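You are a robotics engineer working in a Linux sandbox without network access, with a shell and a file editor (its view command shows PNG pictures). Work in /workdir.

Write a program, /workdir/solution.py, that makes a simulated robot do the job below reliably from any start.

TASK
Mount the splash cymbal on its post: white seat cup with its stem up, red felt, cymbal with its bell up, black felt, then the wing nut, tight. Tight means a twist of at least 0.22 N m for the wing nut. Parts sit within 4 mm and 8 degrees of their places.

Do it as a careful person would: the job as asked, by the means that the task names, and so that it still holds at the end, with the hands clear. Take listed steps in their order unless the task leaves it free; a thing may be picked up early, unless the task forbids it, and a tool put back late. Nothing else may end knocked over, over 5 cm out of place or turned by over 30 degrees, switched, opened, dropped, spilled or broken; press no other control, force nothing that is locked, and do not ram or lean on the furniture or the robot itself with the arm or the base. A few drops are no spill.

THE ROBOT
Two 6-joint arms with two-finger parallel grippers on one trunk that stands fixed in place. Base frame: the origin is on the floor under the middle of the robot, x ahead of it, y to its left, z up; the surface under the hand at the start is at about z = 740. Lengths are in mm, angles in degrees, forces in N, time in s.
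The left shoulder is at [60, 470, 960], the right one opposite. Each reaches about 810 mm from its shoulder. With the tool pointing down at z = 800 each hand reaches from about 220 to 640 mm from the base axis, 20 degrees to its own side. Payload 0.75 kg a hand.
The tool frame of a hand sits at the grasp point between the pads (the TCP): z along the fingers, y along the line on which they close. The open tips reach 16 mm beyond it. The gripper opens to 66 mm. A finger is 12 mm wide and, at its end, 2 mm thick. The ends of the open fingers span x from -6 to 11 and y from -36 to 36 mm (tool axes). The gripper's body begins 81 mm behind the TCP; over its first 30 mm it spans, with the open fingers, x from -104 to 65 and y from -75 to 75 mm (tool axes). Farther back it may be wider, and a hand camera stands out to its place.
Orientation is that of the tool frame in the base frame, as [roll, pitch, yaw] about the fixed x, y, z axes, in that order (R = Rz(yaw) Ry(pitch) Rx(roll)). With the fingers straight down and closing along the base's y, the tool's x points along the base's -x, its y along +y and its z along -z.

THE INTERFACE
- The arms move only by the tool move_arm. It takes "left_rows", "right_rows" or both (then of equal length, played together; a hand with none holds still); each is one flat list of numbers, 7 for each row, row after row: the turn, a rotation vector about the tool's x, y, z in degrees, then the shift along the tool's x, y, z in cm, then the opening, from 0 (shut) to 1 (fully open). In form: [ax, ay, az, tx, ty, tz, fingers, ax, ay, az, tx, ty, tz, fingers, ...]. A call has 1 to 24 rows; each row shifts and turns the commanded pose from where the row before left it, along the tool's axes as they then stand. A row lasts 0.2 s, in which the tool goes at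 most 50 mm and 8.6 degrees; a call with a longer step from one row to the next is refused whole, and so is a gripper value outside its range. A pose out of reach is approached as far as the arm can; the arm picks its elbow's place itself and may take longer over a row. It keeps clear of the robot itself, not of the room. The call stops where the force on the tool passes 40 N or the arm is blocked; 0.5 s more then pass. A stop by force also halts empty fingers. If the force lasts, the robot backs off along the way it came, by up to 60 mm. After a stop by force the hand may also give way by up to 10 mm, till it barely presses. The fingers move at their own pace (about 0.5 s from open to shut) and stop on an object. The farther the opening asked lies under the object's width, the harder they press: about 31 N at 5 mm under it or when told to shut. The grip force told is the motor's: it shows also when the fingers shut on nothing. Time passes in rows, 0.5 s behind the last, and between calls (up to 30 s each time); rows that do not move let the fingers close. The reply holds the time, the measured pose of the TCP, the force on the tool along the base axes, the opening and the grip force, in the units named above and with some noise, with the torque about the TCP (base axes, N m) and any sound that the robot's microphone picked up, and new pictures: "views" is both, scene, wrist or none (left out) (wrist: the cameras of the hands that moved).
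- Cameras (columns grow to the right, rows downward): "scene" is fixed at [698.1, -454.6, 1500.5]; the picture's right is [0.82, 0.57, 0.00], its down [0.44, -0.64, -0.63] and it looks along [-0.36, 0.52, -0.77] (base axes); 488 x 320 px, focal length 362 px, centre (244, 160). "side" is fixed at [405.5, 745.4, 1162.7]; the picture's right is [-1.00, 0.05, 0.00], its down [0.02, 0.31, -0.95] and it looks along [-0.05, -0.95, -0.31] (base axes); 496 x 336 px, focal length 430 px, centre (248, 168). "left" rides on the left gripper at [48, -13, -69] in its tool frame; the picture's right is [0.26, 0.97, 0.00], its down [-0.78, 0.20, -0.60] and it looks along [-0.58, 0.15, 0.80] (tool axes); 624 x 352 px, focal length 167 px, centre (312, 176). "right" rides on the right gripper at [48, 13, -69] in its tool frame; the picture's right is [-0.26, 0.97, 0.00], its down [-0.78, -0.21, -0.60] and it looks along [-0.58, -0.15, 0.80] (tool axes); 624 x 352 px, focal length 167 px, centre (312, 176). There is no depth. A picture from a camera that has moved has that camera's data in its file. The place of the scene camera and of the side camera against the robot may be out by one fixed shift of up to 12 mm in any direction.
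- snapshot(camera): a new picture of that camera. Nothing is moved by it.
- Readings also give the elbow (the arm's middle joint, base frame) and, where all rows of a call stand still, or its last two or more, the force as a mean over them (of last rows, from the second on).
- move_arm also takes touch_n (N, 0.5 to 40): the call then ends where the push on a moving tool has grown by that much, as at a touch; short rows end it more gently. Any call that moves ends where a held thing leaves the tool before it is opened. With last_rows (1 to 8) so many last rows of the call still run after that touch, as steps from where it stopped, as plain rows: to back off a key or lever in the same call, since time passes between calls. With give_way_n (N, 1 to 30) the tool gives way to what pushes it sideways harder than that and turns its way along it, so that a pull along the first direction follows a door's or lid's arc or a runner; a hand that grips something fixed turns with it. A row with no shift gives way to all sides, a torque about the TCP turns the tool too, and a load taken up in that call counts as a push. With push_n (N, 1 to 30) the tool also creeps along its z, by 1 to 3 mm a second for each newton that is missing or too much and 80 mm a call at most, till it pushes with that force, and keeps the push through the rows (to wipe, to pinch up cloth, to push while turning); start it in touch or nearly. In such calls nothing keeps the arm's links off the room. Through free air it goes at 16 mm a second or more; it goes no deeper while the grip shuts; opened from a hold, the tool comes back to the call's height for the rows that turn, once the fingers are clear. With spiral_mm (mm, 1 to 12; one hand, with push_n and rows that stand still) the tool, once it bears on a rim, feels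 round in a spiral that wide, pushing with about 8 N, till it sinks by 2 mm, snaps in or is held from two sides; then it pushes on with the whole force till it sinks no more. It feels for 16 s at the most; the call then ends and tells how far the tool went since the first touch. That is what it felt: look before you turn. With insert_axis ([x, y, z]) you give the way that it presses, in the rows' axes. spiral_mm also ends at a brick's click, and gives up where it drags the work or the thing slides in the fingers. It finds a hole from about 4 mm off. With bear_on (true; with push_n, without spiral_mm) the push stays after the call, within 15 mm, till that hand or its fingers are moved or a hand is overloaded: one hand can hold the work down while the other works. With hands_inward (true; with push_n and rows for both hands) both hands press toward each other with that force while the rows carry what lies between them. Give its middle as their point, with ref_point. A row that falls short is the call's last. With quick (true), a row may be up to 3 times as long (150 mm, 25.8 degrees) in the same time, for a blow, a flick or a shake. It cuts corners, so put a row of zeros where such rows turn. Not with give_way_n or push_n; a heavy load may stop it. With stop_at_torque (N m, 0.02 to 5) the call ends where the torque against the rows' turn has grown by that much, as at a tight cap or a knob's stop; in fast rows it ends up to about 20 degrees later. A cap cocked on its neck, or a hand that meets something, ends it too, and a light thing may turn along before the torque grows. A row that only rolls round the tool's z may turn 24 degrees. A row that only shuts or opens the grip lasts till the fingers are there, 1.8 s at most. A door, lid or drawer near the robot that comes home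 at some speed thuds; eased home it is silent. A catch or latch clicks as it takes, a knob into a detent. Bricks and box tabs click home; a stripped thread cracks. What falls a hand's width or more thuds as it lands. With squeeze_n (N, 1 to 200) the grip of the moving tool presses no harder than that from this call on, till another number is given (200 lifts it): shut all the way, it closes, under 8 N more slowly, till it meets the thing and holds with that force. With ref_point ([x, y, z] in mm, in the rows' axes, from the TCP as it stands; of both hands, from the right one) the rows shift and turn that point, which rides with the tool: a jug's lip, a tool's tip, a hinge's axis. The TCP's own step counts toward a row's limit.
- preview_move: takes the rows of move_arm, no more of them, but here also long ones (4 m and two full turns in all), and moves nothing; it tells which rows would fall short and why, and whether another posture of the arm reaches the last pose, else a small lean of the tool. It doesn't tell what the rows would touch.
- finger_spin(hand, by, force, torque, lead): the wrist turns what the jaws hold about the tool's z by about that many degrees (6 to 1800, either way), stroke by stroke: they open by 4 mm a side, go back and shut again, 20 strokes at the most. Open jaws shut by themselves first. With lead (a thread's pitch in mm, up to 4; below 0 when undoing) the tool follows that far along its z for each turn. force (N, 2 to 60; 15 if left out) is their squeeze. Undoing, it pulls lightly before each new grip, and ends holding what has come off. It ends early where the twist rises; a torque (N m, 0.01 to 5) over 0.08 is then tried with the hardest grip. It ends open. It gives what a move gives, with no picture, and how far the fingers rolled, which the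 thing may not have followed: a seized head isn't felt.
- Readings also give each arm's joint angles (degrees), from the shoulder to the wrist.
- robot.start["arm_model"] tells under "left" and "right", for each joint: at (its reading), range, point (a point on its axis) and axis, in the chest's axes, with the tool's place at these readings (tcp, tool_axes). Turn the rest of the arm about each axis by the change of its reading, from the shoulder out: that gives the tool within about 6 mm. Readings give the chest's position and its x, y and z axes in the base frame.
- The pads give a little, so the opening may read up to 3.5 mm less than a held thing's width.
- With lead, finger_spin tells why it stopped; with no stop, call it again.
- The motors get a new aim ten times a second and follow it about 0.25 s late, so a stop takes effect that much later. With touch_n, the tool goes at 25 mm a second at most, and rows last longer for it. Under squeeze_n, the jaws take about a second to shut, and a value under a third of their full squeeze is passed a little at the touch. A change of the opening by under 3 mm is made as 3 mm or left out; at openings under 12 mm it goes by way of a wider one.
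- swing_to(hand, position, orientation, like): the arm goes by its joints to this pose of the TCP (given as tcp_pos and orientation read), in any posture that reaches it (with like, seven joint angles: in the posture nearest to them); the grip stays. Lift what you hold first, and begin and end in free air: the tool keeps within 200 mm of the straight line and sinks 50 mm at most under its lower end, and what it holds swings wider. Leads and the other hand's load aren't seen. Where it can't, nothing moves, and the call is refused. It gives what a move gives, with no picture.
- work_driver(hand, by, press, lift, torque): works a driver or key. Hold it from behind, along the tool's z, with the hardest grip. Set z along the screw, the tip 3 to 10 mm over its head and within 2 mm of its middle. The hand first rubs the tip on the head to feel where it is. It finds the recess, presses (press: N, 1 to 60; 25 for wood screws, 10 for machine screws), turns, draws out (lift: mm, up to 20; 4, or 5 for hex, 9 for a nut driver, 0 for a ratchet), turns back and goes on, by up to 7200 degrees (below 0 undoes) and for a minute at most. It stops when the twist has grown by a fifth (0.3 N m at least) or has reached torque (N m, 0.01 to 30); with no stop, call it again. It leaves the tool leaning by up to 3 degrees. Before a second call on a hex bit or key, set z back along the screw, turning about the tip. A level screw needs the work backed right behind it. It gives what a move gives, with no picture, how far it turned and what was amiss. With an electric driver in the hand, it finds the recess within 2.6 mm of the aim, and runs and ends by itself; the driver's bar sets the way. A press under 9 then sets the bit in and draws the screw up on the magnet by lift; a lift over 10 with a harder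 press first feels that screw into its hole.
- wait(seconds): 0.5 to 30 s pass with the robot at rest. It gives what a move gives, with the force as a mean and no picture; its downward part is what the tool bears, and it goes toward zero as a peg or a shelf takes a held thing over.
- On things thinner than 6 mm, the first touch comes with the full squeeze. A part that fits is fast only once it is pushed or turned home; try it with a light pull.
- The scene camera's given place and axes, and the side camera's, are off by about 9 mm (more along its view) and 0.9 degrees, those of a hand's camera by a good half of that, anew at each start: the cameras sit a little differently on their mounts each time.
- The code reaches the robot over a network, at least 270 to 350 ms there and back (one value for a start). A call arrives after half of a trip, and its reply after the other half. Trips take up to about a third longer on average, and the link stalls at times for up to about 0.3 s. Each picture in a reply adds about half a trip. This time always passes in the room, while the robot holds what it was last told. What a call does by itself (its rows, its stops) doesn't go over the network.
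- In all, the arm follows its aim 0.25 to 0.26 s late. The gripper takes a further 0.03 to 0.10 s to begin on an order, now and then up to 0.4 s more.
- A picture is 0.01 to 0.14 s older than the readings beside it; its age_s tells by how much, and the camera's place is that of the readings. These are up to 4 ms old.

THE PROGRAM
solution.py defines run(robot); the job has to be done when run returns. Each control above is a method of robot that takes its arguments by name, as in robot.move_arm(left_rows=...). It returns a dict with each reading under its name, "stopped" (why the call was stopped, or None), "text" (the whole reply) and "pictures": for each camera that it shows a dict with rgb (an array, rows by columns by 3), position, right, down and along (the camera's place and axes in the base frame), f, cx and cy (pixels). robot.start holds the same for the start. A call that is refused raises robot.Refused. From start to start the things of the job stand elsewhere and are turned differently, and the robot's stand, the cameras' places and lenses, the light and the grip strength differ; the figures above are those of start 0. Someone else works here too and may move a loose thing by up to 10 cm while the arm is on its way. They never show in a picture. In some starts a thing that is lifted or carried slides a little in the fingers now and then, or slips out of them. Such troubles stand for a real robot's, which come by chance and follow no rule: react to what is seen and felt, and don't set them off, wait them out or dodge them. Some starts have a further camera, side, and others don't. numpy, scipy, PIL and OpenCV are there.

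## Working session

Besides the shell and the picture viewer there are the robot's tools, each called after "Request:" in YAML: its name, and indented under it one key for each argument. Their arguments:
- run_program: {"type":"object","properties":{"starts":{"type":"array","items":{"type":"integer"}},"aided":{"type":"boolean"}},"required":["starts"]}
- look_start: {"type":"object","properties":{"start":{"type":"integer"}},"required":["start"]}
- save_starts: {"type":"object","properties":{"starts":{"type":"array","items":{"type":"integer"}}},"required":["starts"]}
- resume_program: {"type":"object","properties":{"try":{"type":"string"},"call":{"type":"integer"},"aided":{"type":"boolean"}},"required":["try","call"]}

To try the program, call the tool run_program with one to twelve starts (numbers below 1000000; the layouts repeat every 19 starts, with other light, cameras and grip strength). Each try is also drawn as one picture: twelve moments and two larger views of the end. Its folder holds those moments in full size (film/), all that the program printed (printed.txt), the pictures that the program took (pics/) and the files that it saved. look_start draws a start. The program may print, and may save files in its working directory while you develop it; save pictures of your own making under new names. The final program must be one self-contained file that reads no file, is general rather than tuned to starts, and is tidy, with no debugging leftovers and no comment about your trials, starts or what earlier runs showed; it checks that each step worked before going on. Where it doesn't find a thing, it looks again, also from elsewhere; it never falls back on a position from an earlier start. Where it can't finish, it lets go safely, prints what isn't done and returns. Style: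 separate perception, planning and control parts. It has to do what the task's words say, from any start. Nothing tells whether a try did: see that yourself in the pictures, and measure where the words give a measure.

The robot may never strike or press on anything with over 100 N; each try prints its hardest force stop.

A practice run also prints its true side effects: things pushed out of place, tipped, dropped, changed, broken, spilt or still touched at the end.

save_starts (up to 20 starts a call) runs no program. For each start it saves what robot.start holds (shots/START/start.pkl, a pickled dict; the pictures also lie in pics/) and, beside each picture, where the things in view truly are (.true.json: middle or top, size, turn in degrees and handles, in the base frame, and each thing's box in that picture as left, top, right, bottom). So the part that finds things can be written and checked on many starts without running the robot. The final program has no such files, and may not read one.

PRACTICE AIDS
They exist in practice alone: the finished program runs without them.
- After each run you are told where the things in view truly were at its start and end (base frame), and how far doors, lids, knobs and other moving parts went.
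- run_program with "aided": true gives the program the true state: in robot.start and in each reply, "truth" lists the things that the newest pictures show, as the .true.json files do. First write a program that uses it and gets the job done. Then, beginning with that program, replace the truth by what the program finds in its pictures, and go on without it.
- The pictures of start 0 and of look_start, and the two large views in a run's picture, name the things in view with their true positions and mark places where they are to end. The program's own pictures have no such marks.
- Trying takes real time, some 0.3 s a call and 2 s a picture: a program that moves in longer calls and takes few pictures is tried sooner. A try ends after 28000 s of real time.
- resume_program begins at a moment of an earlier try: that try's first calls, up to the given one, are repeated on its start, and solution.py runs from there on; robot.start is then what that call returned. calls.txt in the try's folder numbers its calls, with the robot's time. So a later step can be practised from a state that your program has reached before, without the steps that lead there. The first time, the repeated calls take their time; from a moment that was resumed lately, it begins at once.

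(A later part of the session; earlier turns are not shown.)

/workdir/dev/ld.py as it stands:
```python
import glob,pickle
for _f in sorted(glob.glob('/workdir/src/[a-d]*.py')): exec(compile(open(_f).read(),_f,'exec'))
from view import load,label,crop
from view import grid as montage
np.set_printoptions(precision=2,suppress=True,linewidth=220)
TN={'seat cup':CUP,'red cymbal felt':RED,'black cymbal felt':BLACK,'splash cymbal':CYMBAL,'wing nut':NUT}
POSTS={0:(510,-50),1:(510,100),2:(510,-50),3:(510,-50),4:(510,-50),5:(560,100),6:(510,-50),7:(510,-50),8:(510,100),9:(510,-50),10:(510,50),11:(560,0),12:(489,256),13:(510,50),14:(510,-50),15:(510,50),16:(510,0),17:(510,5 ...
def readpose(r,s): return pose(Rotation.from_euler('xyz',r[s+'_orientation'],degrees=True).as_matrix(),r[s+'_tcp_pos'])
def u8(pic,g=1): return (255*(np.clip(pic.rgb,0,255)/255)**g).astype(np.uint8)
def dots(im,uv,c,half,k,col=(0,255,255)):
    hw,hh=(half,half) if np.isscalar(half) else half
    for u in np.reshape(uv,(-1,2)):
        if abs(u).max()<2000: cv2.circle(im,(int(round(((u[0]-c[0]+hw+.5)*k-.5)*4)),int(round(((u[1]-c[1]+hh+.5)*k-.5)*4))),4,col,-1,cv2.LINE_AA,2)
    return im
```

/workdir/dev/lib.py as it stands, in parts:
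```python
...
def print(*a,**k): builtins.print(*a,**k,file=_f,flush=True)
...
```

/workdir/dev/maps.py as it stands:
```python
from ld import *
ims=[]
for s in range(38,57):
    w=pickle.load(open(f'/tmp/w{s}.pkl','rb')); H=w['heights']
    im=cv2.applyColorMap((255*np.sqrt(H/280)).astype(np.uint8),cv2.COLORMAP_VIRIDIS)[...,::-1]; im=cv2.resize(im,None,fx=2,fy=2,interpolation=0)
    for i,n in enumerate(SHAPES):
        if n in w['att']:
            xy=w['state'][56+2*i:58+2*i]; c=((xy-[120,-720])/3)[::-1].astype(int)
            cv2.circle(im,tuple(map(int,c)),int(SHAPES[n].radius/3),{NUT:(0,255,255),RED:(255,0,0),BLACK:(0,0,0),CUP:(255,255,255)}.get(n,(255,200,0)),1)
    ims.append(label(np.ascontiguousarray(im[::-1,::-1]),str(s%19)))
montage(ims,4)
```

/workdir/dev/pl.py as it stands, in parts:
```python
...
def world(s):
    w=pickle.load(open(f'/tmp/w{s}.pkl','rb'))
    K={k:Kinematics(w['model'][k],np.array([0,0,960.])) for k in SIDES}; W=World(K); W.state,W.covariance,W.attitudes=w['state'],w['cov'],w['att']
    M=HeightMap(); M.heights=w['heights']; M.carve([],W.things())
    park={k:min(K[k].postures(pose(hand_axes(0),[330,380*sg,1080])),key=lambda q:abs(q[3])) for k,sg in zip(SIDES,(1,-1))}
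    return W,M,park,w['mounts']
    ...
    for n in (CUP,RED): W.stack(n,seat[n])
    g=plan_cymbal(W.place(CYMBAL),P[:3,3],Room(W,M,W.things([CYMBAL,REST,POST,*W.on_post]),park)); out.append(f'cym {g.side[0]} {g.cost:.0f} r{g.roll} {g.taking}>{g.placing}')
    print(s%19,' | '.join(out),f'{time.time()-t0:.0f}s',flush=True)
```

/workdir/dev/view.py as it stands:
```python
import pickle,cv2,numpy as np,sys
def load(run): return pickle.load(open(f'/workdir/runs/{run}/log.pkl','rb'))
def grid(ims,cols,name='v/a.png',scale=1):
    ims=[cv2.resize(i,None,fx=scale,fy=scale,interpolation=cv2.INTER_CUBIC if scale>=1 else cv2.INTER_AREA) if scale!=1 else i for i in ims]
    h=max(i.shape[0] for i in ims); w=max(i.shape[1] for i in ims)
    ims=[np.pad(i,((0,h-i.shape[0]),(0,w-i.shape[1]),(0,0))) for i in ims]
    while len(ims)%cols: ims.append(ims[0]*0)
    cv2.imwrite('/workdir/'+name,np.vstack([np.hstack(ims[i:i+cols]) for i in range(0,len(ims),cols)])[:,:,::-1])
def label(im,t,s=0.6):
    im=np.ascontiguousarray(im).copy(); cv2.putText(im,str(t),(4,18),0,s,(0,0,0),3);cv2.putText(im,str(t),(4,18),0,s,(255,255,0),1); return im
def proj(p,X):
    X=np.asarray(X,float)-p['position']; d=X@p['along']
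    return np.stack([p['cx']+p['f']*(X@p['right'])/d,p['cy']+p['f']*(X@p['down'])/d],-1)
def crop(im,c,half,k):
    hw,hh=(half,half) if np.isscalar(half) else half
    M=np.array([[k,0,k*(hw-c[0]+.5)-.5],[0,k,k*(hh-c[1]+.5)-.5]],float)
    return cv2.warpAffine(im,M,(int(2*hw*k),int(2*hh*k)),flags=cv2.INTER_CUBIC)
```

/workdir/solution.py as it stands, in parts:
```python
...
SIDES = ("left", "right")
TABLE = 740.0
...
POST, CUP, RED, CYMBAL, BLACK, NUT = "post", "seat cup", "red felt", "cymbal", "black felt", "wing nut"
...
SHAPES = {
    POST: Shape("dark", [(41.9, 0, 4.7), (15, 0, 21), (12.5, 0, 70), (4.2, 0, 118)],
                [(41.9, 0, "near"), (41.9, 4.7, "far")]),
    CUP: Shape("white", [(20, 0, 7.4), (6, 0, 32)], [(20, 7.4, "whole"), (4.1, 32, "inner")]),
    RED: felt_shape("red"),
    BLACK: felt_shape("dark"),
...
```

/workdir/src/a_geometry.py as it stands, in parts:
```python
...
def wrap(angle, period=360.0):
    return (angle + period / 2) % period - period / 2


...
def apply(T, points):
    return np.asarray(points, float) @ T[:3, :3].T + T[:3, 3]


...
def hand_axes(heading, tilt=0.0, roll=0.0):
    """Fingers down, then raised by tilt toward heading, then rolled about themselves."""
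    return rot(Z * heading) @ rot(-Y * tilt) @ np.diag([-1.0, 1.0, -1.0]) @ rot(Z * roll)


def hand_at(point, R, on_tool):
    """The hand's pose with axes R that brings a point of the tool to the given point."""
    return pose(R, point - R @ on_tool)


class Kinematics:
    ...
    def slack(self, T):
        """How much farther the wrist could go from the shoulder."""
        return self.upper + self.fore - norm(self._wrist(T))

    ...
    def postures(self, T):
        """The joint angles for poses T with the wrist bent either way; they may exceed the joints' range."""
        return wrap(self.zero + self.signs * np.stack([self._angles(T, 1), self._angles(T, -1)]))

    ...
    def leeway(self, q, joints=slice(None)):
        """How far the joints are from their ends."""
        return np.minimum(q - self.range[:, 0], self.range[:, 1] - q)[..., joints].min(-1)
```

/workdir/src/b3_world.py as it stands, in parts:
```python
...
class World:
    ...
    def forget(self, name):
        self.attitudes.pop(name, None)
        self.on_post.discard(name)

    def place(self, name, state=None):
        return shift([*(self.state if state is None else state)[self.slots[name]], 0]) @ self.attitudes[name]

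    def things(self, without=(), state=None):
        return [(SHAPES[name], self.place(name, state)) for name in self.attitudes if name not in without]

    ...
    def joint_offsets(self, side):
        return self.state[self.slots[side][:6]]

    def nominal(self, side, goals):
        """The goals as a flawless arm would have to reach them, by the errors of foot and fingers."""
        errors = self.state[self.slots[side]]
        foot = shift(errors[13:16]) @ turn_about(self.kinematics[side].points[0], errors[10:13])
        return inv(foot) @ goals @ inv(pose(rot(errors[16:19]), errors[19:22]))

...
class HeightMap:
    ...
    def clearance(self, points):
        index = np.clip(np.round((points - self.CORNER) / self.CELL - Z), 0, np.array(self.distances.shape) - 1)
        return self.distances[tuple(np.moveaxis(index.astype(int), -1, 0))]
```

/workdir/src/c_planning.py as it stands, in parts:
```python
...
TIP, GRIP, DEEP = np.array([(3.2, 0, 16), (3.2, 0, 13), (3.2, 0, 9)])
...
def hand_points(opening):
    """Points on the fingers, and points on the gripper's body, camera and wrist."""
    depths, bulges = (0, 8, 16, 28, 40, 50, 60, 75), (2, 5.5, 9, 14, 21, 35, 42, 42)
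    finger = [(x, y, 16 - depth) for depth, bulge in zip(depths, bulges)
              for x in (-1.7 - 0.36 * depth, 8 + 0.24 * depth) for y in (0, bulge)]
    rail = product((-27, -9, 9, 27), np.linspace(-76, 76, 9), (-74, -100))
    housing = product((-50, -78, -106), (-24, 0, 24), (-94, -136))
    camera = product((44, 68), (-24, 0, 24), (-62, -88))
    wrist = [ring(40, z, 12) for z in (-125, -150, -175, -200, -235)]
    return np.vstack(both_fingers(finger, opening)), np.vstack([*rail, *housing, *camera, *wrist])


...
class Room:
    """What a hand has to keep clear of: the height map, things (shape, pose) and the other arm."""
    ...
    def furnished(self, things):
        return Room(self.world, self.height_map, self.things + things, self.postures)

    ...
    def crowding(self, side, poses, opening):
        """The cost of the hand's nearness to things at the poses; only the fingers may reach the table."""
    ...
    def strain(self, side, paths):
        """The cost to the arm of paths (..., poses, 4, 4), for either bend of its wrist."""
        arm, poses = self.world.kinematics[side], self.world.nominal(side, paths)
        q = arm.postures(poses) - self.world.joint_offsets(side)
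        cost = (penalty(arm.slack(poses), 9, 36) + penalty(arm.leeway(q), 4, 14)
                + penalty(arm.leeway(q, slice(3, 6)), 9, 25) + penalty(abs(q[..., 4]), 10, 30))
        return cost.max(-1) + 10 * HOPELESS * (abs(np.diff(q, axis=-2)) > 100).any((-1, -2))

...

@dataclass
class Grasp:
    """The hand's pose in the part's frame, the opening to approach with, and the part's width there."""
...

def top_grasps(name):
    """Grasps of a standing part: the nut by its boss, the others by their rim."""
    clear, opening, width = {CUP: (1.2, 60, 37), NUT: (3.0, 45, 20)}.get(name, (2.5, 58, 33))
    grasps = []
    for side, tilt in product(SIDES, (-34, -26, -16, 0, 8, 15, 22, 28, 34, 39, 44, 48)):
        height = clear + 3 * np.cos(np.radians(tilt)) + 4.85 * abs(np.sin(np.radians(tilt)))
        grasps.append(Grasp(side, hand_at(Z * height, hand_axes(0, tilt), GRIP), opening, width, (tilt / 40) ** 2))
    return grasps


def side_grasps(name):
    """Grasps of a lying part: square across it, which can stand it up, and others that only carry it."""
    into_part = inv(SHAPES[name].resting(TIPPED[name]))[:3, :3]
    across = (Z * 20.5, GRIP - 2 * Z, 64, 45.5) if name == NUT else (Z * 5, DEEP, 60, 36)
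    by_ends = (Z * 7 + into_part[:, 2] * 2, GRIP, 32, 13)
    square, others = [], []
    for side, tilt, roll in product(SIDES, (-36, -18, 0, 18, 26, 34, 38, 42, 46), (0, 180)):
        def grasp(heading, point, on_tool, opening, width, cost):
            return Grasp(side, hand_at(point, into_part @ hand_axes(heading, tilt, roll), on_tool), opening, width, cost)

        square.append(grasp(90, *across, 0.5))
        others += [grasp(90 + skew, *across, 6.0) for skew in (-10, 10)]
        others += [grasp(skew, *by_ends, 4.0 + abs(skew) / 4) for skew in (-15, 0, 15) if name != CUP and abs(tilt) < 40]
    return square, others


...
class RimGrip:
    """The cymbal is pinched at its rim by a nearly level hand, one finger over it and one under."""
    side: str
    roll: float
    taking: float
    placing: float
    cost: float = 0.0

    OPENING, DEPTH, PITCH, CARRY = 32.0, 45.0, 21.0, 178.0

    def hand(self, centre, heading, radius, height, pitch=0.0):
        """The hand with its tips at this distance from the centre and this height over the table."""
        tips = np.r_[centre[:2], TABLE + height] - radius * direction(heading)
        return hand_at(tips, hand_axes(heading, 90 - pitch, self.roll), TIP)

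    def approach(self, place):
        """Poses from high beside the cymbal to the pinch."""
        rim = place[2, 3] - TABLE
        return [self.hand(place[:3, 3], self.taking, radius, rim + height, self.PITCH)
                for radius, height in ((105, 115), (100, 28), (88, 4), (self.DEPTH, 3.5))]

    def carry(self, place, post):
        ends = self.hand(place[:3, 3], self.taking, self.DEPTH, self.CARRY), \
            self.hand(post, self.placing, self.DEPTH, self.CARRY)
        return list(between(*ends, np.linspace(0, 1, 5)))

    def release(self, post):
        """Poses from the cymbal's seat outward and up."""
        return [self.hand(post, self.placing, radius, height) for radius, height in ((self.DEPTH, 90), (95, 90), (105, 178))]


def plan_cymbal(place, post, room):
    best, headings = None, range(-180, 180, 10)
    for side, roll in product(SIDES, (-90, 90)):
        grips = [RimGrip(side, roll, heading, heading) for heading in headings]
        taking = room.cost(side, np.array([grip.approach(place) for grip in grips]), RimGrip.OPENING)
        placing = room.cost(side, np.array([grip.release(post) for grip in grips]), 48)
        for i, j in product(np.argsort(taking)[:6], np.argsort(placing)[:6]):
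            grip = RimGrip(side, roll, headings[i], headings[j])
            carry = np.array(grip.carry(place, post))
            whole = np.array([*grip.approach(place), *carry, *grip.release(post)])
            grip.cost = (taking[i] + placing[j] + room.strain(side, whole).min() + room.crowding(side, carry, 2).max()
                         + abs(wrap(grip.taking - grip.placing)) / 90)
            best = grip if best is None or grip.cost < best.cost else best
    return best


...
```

```bash
cd /workdir/dev; cat > pl2.py <<'EOF'
from pl import *
def why(room,side,T,opening):
    arm=room.world.kinematics[side]; P=room.world.nominal(side,T[None]); q=arm.postures(P)[:,0]-room.world.joint_offsets(side); q=q[np.argmax(arm.leeway(q))]
    f,b=hand_points(opening); pts=apply(T,np.vstack([f,b])); c=room.clearance(side,pts); h=room.height_map.clearance(pts)
    return f"slack {arm.slack(P)[0]:.0f} q {q.round().astype(int)} fing {c[:len(f)].min():.0f}(map {h[:len(f)].min():.0f}) body {c[len(f):].min():.0f}(map {h[len(f):].min():.0f}) tab {pts[len(f):,2].min()-TABLE:.0f}"
if __name__=='__main__':
    W,M,park,mounts=world(46); now=Room(W,M,W.things([CUP]),park); print(W.place(CUP)[:2,3],W.place(POST)[:2,3],[W.joint_offsets(s) for s in SIDES])
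    for side,hs,ts in (('left',(-20,-10,0,-60,-70),(39,44,48)),('right',(40,),(44,48,52))):
        for h,t in product(hs,ts): print(side,h,t,why(now,side,hand_at(W.place(CUP)[:3,3]+Z*7,hand_axes(h,t),GRIP),60))
    W,M,park,mounts=world(50); W.forget(NUT); room=Room(W,M,W.things([CYMBAL,REST,POST,CUP,RED]),park)
    for side,hs in (('left',(-90,-70,-50,-20,10,40,60)),('right',(60,70))):
        for h in hs:
            g=RimGrip(side,-90,h,h); print(side,h,'take',why(room,side,g.approach(W.place(CYMBAL))[2],32),'\n      put',why(room,side,g.release(W.place(POST)[:3,3])[1],48))
EOF
python pl2.py; python maps.py
```

```text
[609.74  30.72] [517.05  97.79] [array([-0.89, -0.76,  0.02,  5.48, -2.24, -1.91]), array([ 0.02, -0.36,  0.24, -0.92, -1.17, -0.04])]
left -20 39 slack 17 q [ 45  70  39 -31  40  40] fing 3(map 3) body -4(map 3) tab 25
left -20 44 slack 29 q [ 45  68  47 -42  32  51] fing 3(map 3) body -4(map 9) tab 16
left -20 48 slack 37 q [ 46  66  52 -54  27  63] fing 3(map 3) body -3(map 10) tab 9
left -10 39 slack 6 q [ 46  76  27 -36  50  51] fing 10(map 10) body 7(map 16) tab 25
left -10 44 slack 16 q [ 47  72  38 -46  42  61] fing 10(map 10) body 2(map 24) tab 16
left -10 48 slack 24 q [ 48  70  43 -56  38  71] fing 10(map 10) body -5(map 24) tab 9
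left 0 39 slack -9 q [ 48  84  11 -38  63  58] fing 18(map 19) body 1(map 32) tab 25
left 0 44 slack -1 q [ 49  85  11 -44  60  62] fing 14(map 22) body 1(map 37) tab 16
left 0 48 slack 5 q [ 50  79  26 -53  53  73] fing 12(map 24) body -1(map 43) tab 9
left -60 39 slack 16 q [ 36  71  37  20  41 -40] fing -3(map -3) body -3(map -3) tab 25
left -60 44 slack 27 q [ 35  68  46  31  33 -51] fing -3(map -3) body -3(map -3) tab 16
left -60 48 slack 35 q [ 35  67  51  43  28 -63] fing -3(map -3) body -3(map -3) tab 9
left -70 39 slack 4 q [ 34  77  24  24  52 -50] fing -3(map -3) body -3(map -3) tab 25
left -70 44 slack 14 q [ 33  73  36  34  44 -60] fing -3(map -3) body -3(map -3) tab 16
left -70 48 slack 21 q [ 32  71  41  44  40 -70] fing -3(map -3) body -4(map -3) tab 9
right 40 44 slack 4 q [43 79 23 -2 35  5] fing -3(map -3) body 10(map 10) tab 16
right 40 48 slack 13 q [43 74 35 -4 24  7] fing 3(map 3) body 16(map 16) tab 9
right 40 52 slack 21 q [43 72 41 -8 16 11] fing 3(map 3) body 21(map 21) tab 2
left -90 take slack 266 q [-25  40 123  59  76 -74] fing -3(map -3) body -3(map -3) tab 9 
      put slack 164 q [-13  54  97  77  96 -61] fing -3(map -3) body -3(map -3) tab 14
left -70 take slack 355 q [-31  37 142  77  69 -89] fing 22(map 22) body -3(map -3) tab 9 
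      put slack 265 q [-14  47 122  94  89 -79] fing -3(map -3) body -3(map -3) tab 14
left -50 take slack 443 q [ -34   43  160  103   72 -113] fing 39(map 39) body -3(map -3) tab 9 
      put slack 356 q [ -6  46 142 122  94 -97] fing 39(map 39) body -3(map -3) tab 14
left -20 take slack 496 q [  68   63  170 -136  107  -51] fing -3(map -3) body -3(map -3) tab 9 
      put slack 401 q [  43   50  151 -157  110  -80] fing 112(map 112) body -3(map -3) tab 14
left 10 take slack 386 q [ 89  37 148 -85  67 -83] fing -3(map -3) body -3(map -3) tab 9 
      put slack 293 q [  70   45  129 -102   88  -94] fing 115(map 115) body -3(map -3) tab 14
left 40 take slack 252 q [  79   41  119  -57   78 -107] fing 27(map 27) body -3(map -3) tab 9 
      put slack 143 q [  69   55   91  -75   99 -121] fing 112(map 141) body -3(map -3) tab 14
left 60 take slack 171 q [  71   48   99  -46   90 -114] fing 58(map 58) body -3(map -3) tab 9 
      put slack 48 q [  63   69   57  -69  115 -138] fing 78(map 130) body 22(map 22) tab 14
right 60 take slack 31 q [  76   71   48 -119   16   32] fing 58(map 58) body -3(map -3) tab 9 
      put slack 61 q [ 63  68  63  -1 -40 -92] fing 78(map 130) body 22(map 22) tab 14
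right 70 take slack 38 q [ 71  69  52  -3  -9 -90] fing 87(map 87) body 5(map 5) tab 9 
      put slack 56 q [ 57  68  61 155  42 107] fing 79(map 118) body 35(map 35) tab 14
```

View /workdir/v/a.png

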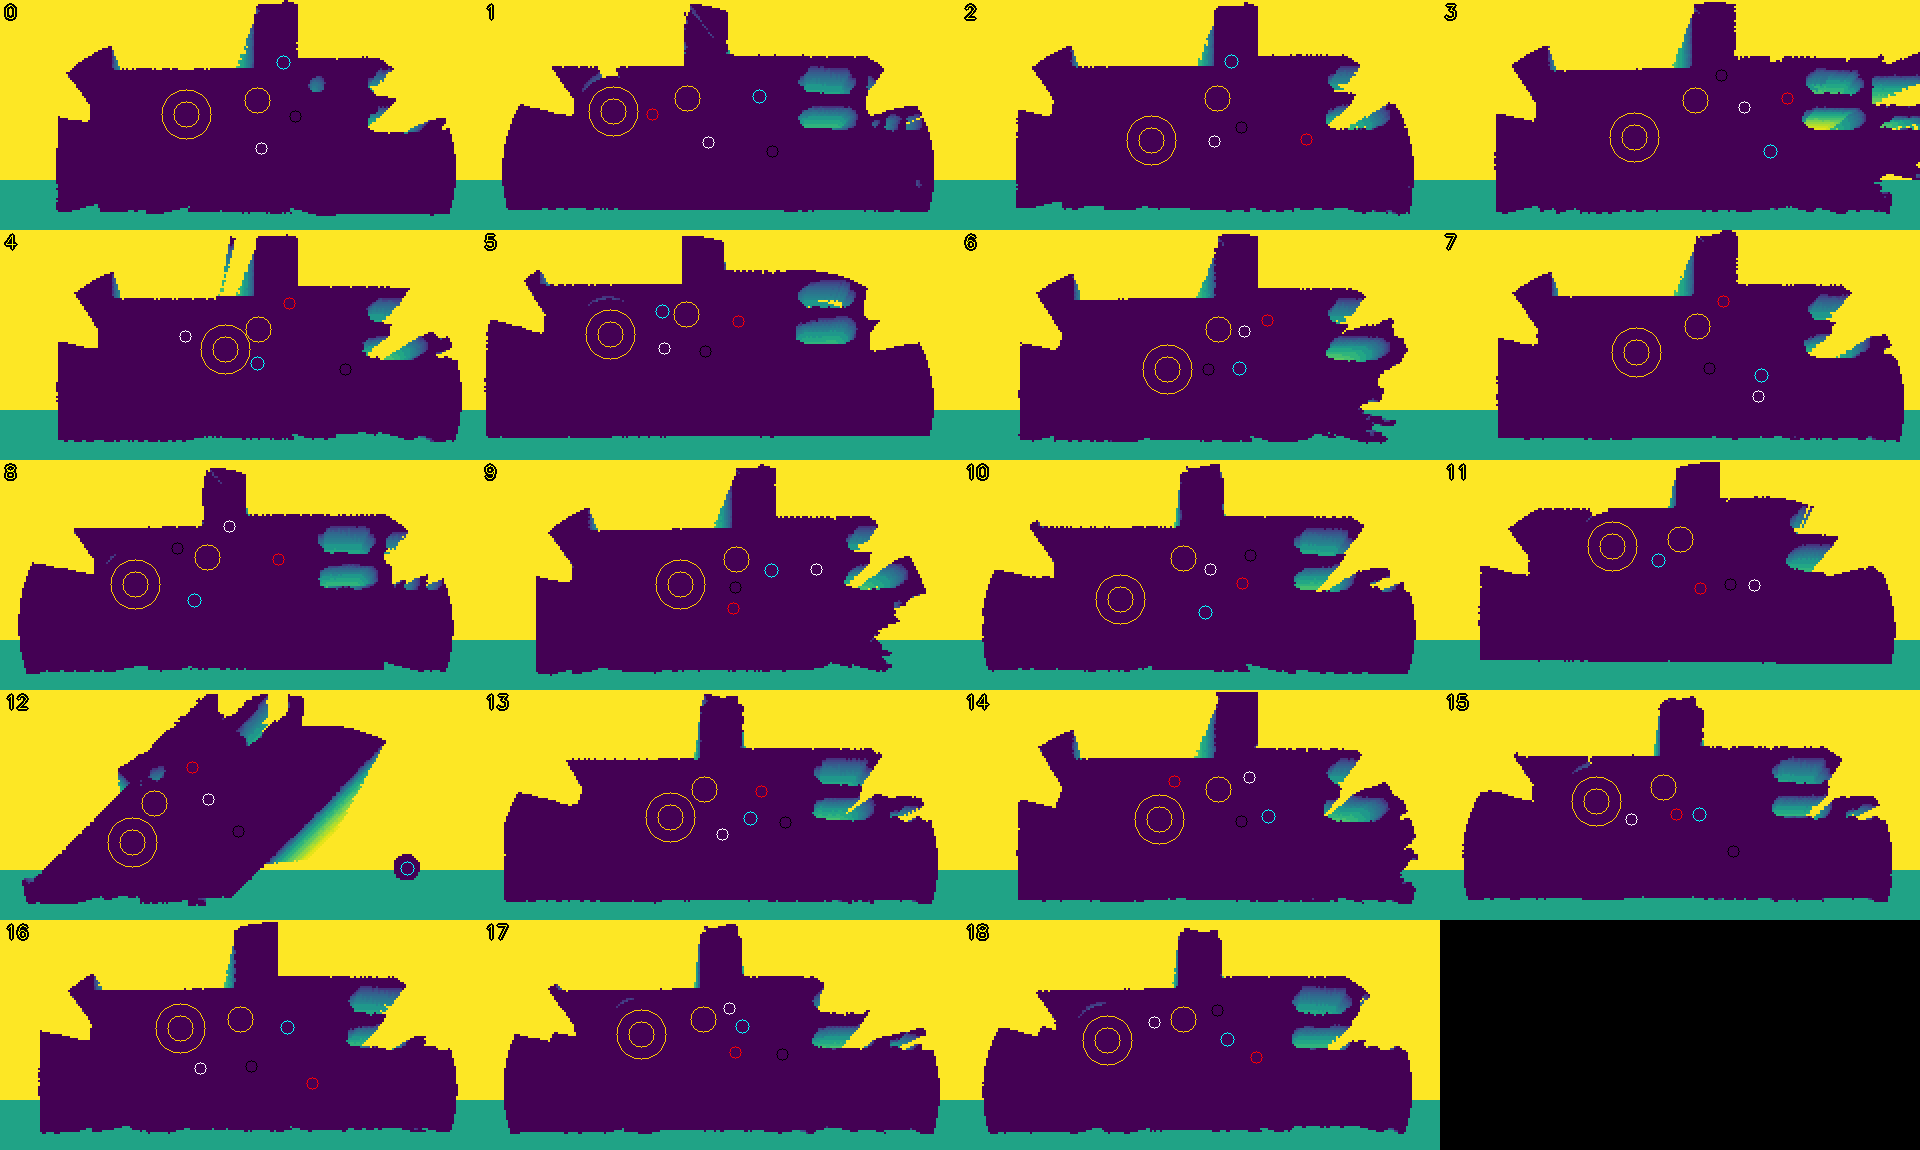

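```bash
cd /workdir; python - <<'EOF'
p='src/c_planning.py'; s=open(p).read()
s=s.replace("    camera = product((44, 68), (-24, 0, 24), (-62, -88))\n","    camera = [(x, y, z) for x, z in ((44, -70), (55, -63), (66, -78), (52, -89)) for y in (-23, 0, 23)]\n")
a=s.index('def top_grasps'); b=s.index('def side_grasps')
s=s[:a]+'''def top_grasps(name):
    """Grasps of a standing part: the nut by its boss, the others by their rim, the cup also by its stem."""
    holds = {CUP: [(1.2, 60, 37, 0), (17, 36, 11, 4)], NUT: [(3, 45, 20, 0)]}.get(name, [(2.5, 58, 33, 0)])
    grasps = []
    for side, tilt, hold in product(SIDES, (-34, -26, -16, 0, 8, 15, 22, 28, 34, 39, 44, 49, 54, 59), holds):
        lowest, opening, width, cost = hold
        height = lowest + 3 * np.cos(np.radians(tilt)) + 4.85 * abs(np.sin(np.radians(tilt)))
        hand = hand_at(Z * height, hand_axes(0, tilt), GRIP)
        grasps.append(Grasp(side, hand, opening, width, cost + (tilt / 40) ** 2))
    return grasps


'''+s[b:]
a=s.index('def plan_cymbal'); b=s.index('@dataclass\nclass Orbit')
s=s[:a]+'''def plan_cymbal(place, post, room, stack, rest):
    """The best grip; room lacks the cymbal, the post's stack and the rest (lists of things)."""
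    at_rest, at_post, on_the_way = room.furnished(stack), room.furnished(rest), room.furnished(stack + rest)
    options, headings = [], range(-180, 180, 5)
    for side, roll in product(SIDES, (-90, 90)):
        grips = [RimGrip(side, roll, heading, heading) for heading in headings]
        taking = at_rest.cost(side, np.array([grip.approach(place) for grip in grips]), RimGrip.OPENING)
        placing = at_post.cost(side, np.array([grip.release(post) for grip in grips]), RimGrip.RELEASE)
        for i, j in product(np.argsort(taking)[:6], np.argsort(placing)[:6]):
            grip = RimGrip(side, roll, headings[i], headings[j])
            grip.cost = (taking[i] + placing[j] + room.strain(side, np.array(grip.whole_way(place, post))).min()
                         + on_the_way.crowding(side, np.array(grip.carry(place, post)), 2).max()
                         + abs(wrap(grip.taking - grip.placing)) / 90)
            options.append(grip)
    return min(options, key=lambda grip: grip.cost)


'''+s[b:]
s=s.replace("OPENING, DEPTH, PITCH, CARRY = 32.0, 45.0, 21.0, 178.0","OPENING, RELEASE, DEPTH, PITCH, CARRY = 32.0, 48.0, 45.0, 21.0, 178.0")
s=s.replace('''        return [self.hand(post, self.placing, radius, height) for radius, height in ((self.DEPTH, 90), (95, 90), (105, 178))]
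''','''        return [self.hand(post, self.placing, radius, height)
                for radius, height in ((self.DEPTH, 90), (70, 90), (92, 90), (100, self.CARRY))]

    def whole_way(self, place, post):
        return self.approach(place) + self.carry(place, post) + self.release(post)
''')
open(p,'w').write(s)
p='dev/pl.py'; s=open(p).read()
s=s.replace("Room(W,M,W.things([CYMBAL,REST,POST,*W.on_post]),park));","Room(W,M,W.things([CYMBAL,REST,POST,*W.on_post]),park),[(SHAPES[n],W.place(n)) for n in (POST,CUP,RED)],[(SHAPES[REST],W.place(REST))]);")
s=s.replace("print(s%19,' | '.join(out)","print(s%19,' | '.join(o for o in out if o[:3] in('cym','sea'))")
open(p,'w').write(s)
EOF
cd dev; export OMP_NUM_THREADS=1; python pl.py 'range(38,47)' > /tmp/a.txt & python pl.py 'range(47,57)' >/tmp/b.txt; wait; cat /tmp/a.txt /tmp/b.txt; python -c "
from ld import *
S=load('023_start38')['start']; print([k for k in S]); print(S['chest position'])"
```

```text
0 sea r 0 t15 | cym l 3 r90 -45>-45 3s
1 sea l 0 t8 | cym l 3 r90 -40>-50 2s
2 sea r 0 t15 | cym l 3 r90 -75>-35 2s
3 sea r 0 t15 | cym r 3 r-90 90>65 4s
4 sea l 1 t39 | cym r 3 r90 70>60 3s
5 sea l 0 t16 | cym l 3 r90 -45>-45 3s
6 sea r 0 t16 | cym r 3 r90 60>60 2s
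7 sea r 0 t16 | cym l 3 r90 -50>-35 2s
8 sea l 132 t49 | cym l 3 r90 -50>-40 5s
9 sea r 0 t15 | cym r 3 r90 50>60 3s
10 sea r 1 t34 | cym l 5 r90 -70>-35 2s
11 sea r 1 t34 | cym l 3 r-90 -35>-35 3s
12 sea l 0 t8 | cym l 9 r90 65>45 3s
13 sea l 0 t15 | cym r 3 r-90 75>65 1s
14 sea r 0 t22 | cym l 5 r90 -55>-35 2s
15 sea l 0 t16 | cym l 3 r90 -45>-45 2s
16 sea l 0 t26 | cym l 3 r90 -40>-40 3s
17 sea r 1 t39 | cym l 3 r90 -45>-40 2s
18 sea l 2 t16 | cym l 3 r90 -50>-50 2s
['stopped', 'text', 't', 'left_tcp_pos', 'left_orientation', 'left_contact_force', 'left_ft_torque', 'left_opening', 'left_grip_force', 'left_joint angles', 'left_elbow', 'right_tcp_pos', 'right_orientation', 'right_contact_force', 'right_ft_torque', 'right_opening', 'right_grip_force', 'right_joint angles', 'right_elbow', 'chest position', 'chest axes', 'truth', 'pictures', 'arm_model']
[-0.1, 0.0, 959.9]
```

```bash
cd /workdir/dev; cat > pl3.py <<'EOF'
from pl2 import *
W,M,park,mounts=world(46); now=Room(W,M,W.things([CUP]),park)
for side,hs,ts in (('left',(-20,-10,0),(44,49,54,59)),('right',(40,50),(54,59))):
    for h,t in product(hs,ts):
        T=hand_at(W.place(CUP)[:3,3]+Z*23,hand_axes(h,t),GRIP); print(side,h,t,why(now,side,T,36),now.strain(side,T[None,None]).min().round(),now.crowding(side,T,36).round())
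EOF
python pl3.py; cd ..; python -c "
import cv2,numpy as np
a=cv2.imread('runs/023_start46/film/00_0s.png'); b=cv2.imread('runs/024_start50/film/00_0s.png')
cv2.imwrite('v/a.png',cv2.resize(np.hstack([a,b]),None,fx=1.4,fy=1.4,interpolation=2))"
```

```text
left -20 44 slack 30 q [ 45  66  48 -41  33  50] fing 15(map 15) body -4(map 9) tab 42 4.0 448.0
left -20 49 slack 41 q [ 46  64  54 -56  27  65] fing 16(map 16) body -4(map 10) tab 34 3.0 463.0
left -20 54 slack 50 q [ 46  64  58 -76  24  85] fing 19(map 19) body -4(map 16) tab 26 3.0 461.0
left -20 59 slack 57 q [ 47  64  61 -98  24 107] fing 14(map 14) body -6(map 22) tab 16 3.0 799.0
left -10 44 slack 18 q [ 47  70  39 -45  43  61] fing 19(map 19) body 2(map 24) tab 42 211.0 40.0
left -10 49 slack 27 q [ 48  68  46 -57  38  73] fing 22(map 22) body -1(map 29) tab 34 39.0 126.0
left -10 54 slack 35 q [ 49  67  50 -71  36  86] fing 20(map 27) body -1(map 35) tab 26 18.0 120.0
left -10 59 slack 41 q [ 49  67  53 -85  35 100] fing 19(map 27) body -3(map 41) tab 16 18.0 318.0
left 0 44 slack 1 q [ 49  81  17 -44  59  63] fing 15(map 31) body 1(map 37) tab 42 1222.0 55.0
left 0 49 slack 8 q [ 50  76  30 -55  52  74] fing 12(map 35) body 2(map 43) tab 34 1131.0 50.0
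left 0 54 slack 14 q [ 51  74  36 -65  49  84] fing 10(map 35) body -0(map 48) tab 26 1128.0 110.0
left 0 59 slack 19 q [ 52  74  40 -75  48  94] fing 8(map 39) body -2(map 54) tab 16 1128.0 199.0
right 40 54 slack 27 q [ 43  69  45 -11  13  14] fing 16(map 16) body 21(map 21) tab 26 126.0 1.0
right 40 59 slack 35 q [ 43  69  50 -50   5  53] fing 15(map 15) body 27(map 27) tab 16 133.0 0.0
right 50 54 slack 25 q [ 40  70  44  35  16 -39] fing 3(map 3) body 3(map 3) tab 26 208.0 38.0
right 50 59 slack 33 q [ 40  69  49  73  10 -76] fing 5(map 5) body 9(map 9) tab 16 103.0 6.0
```

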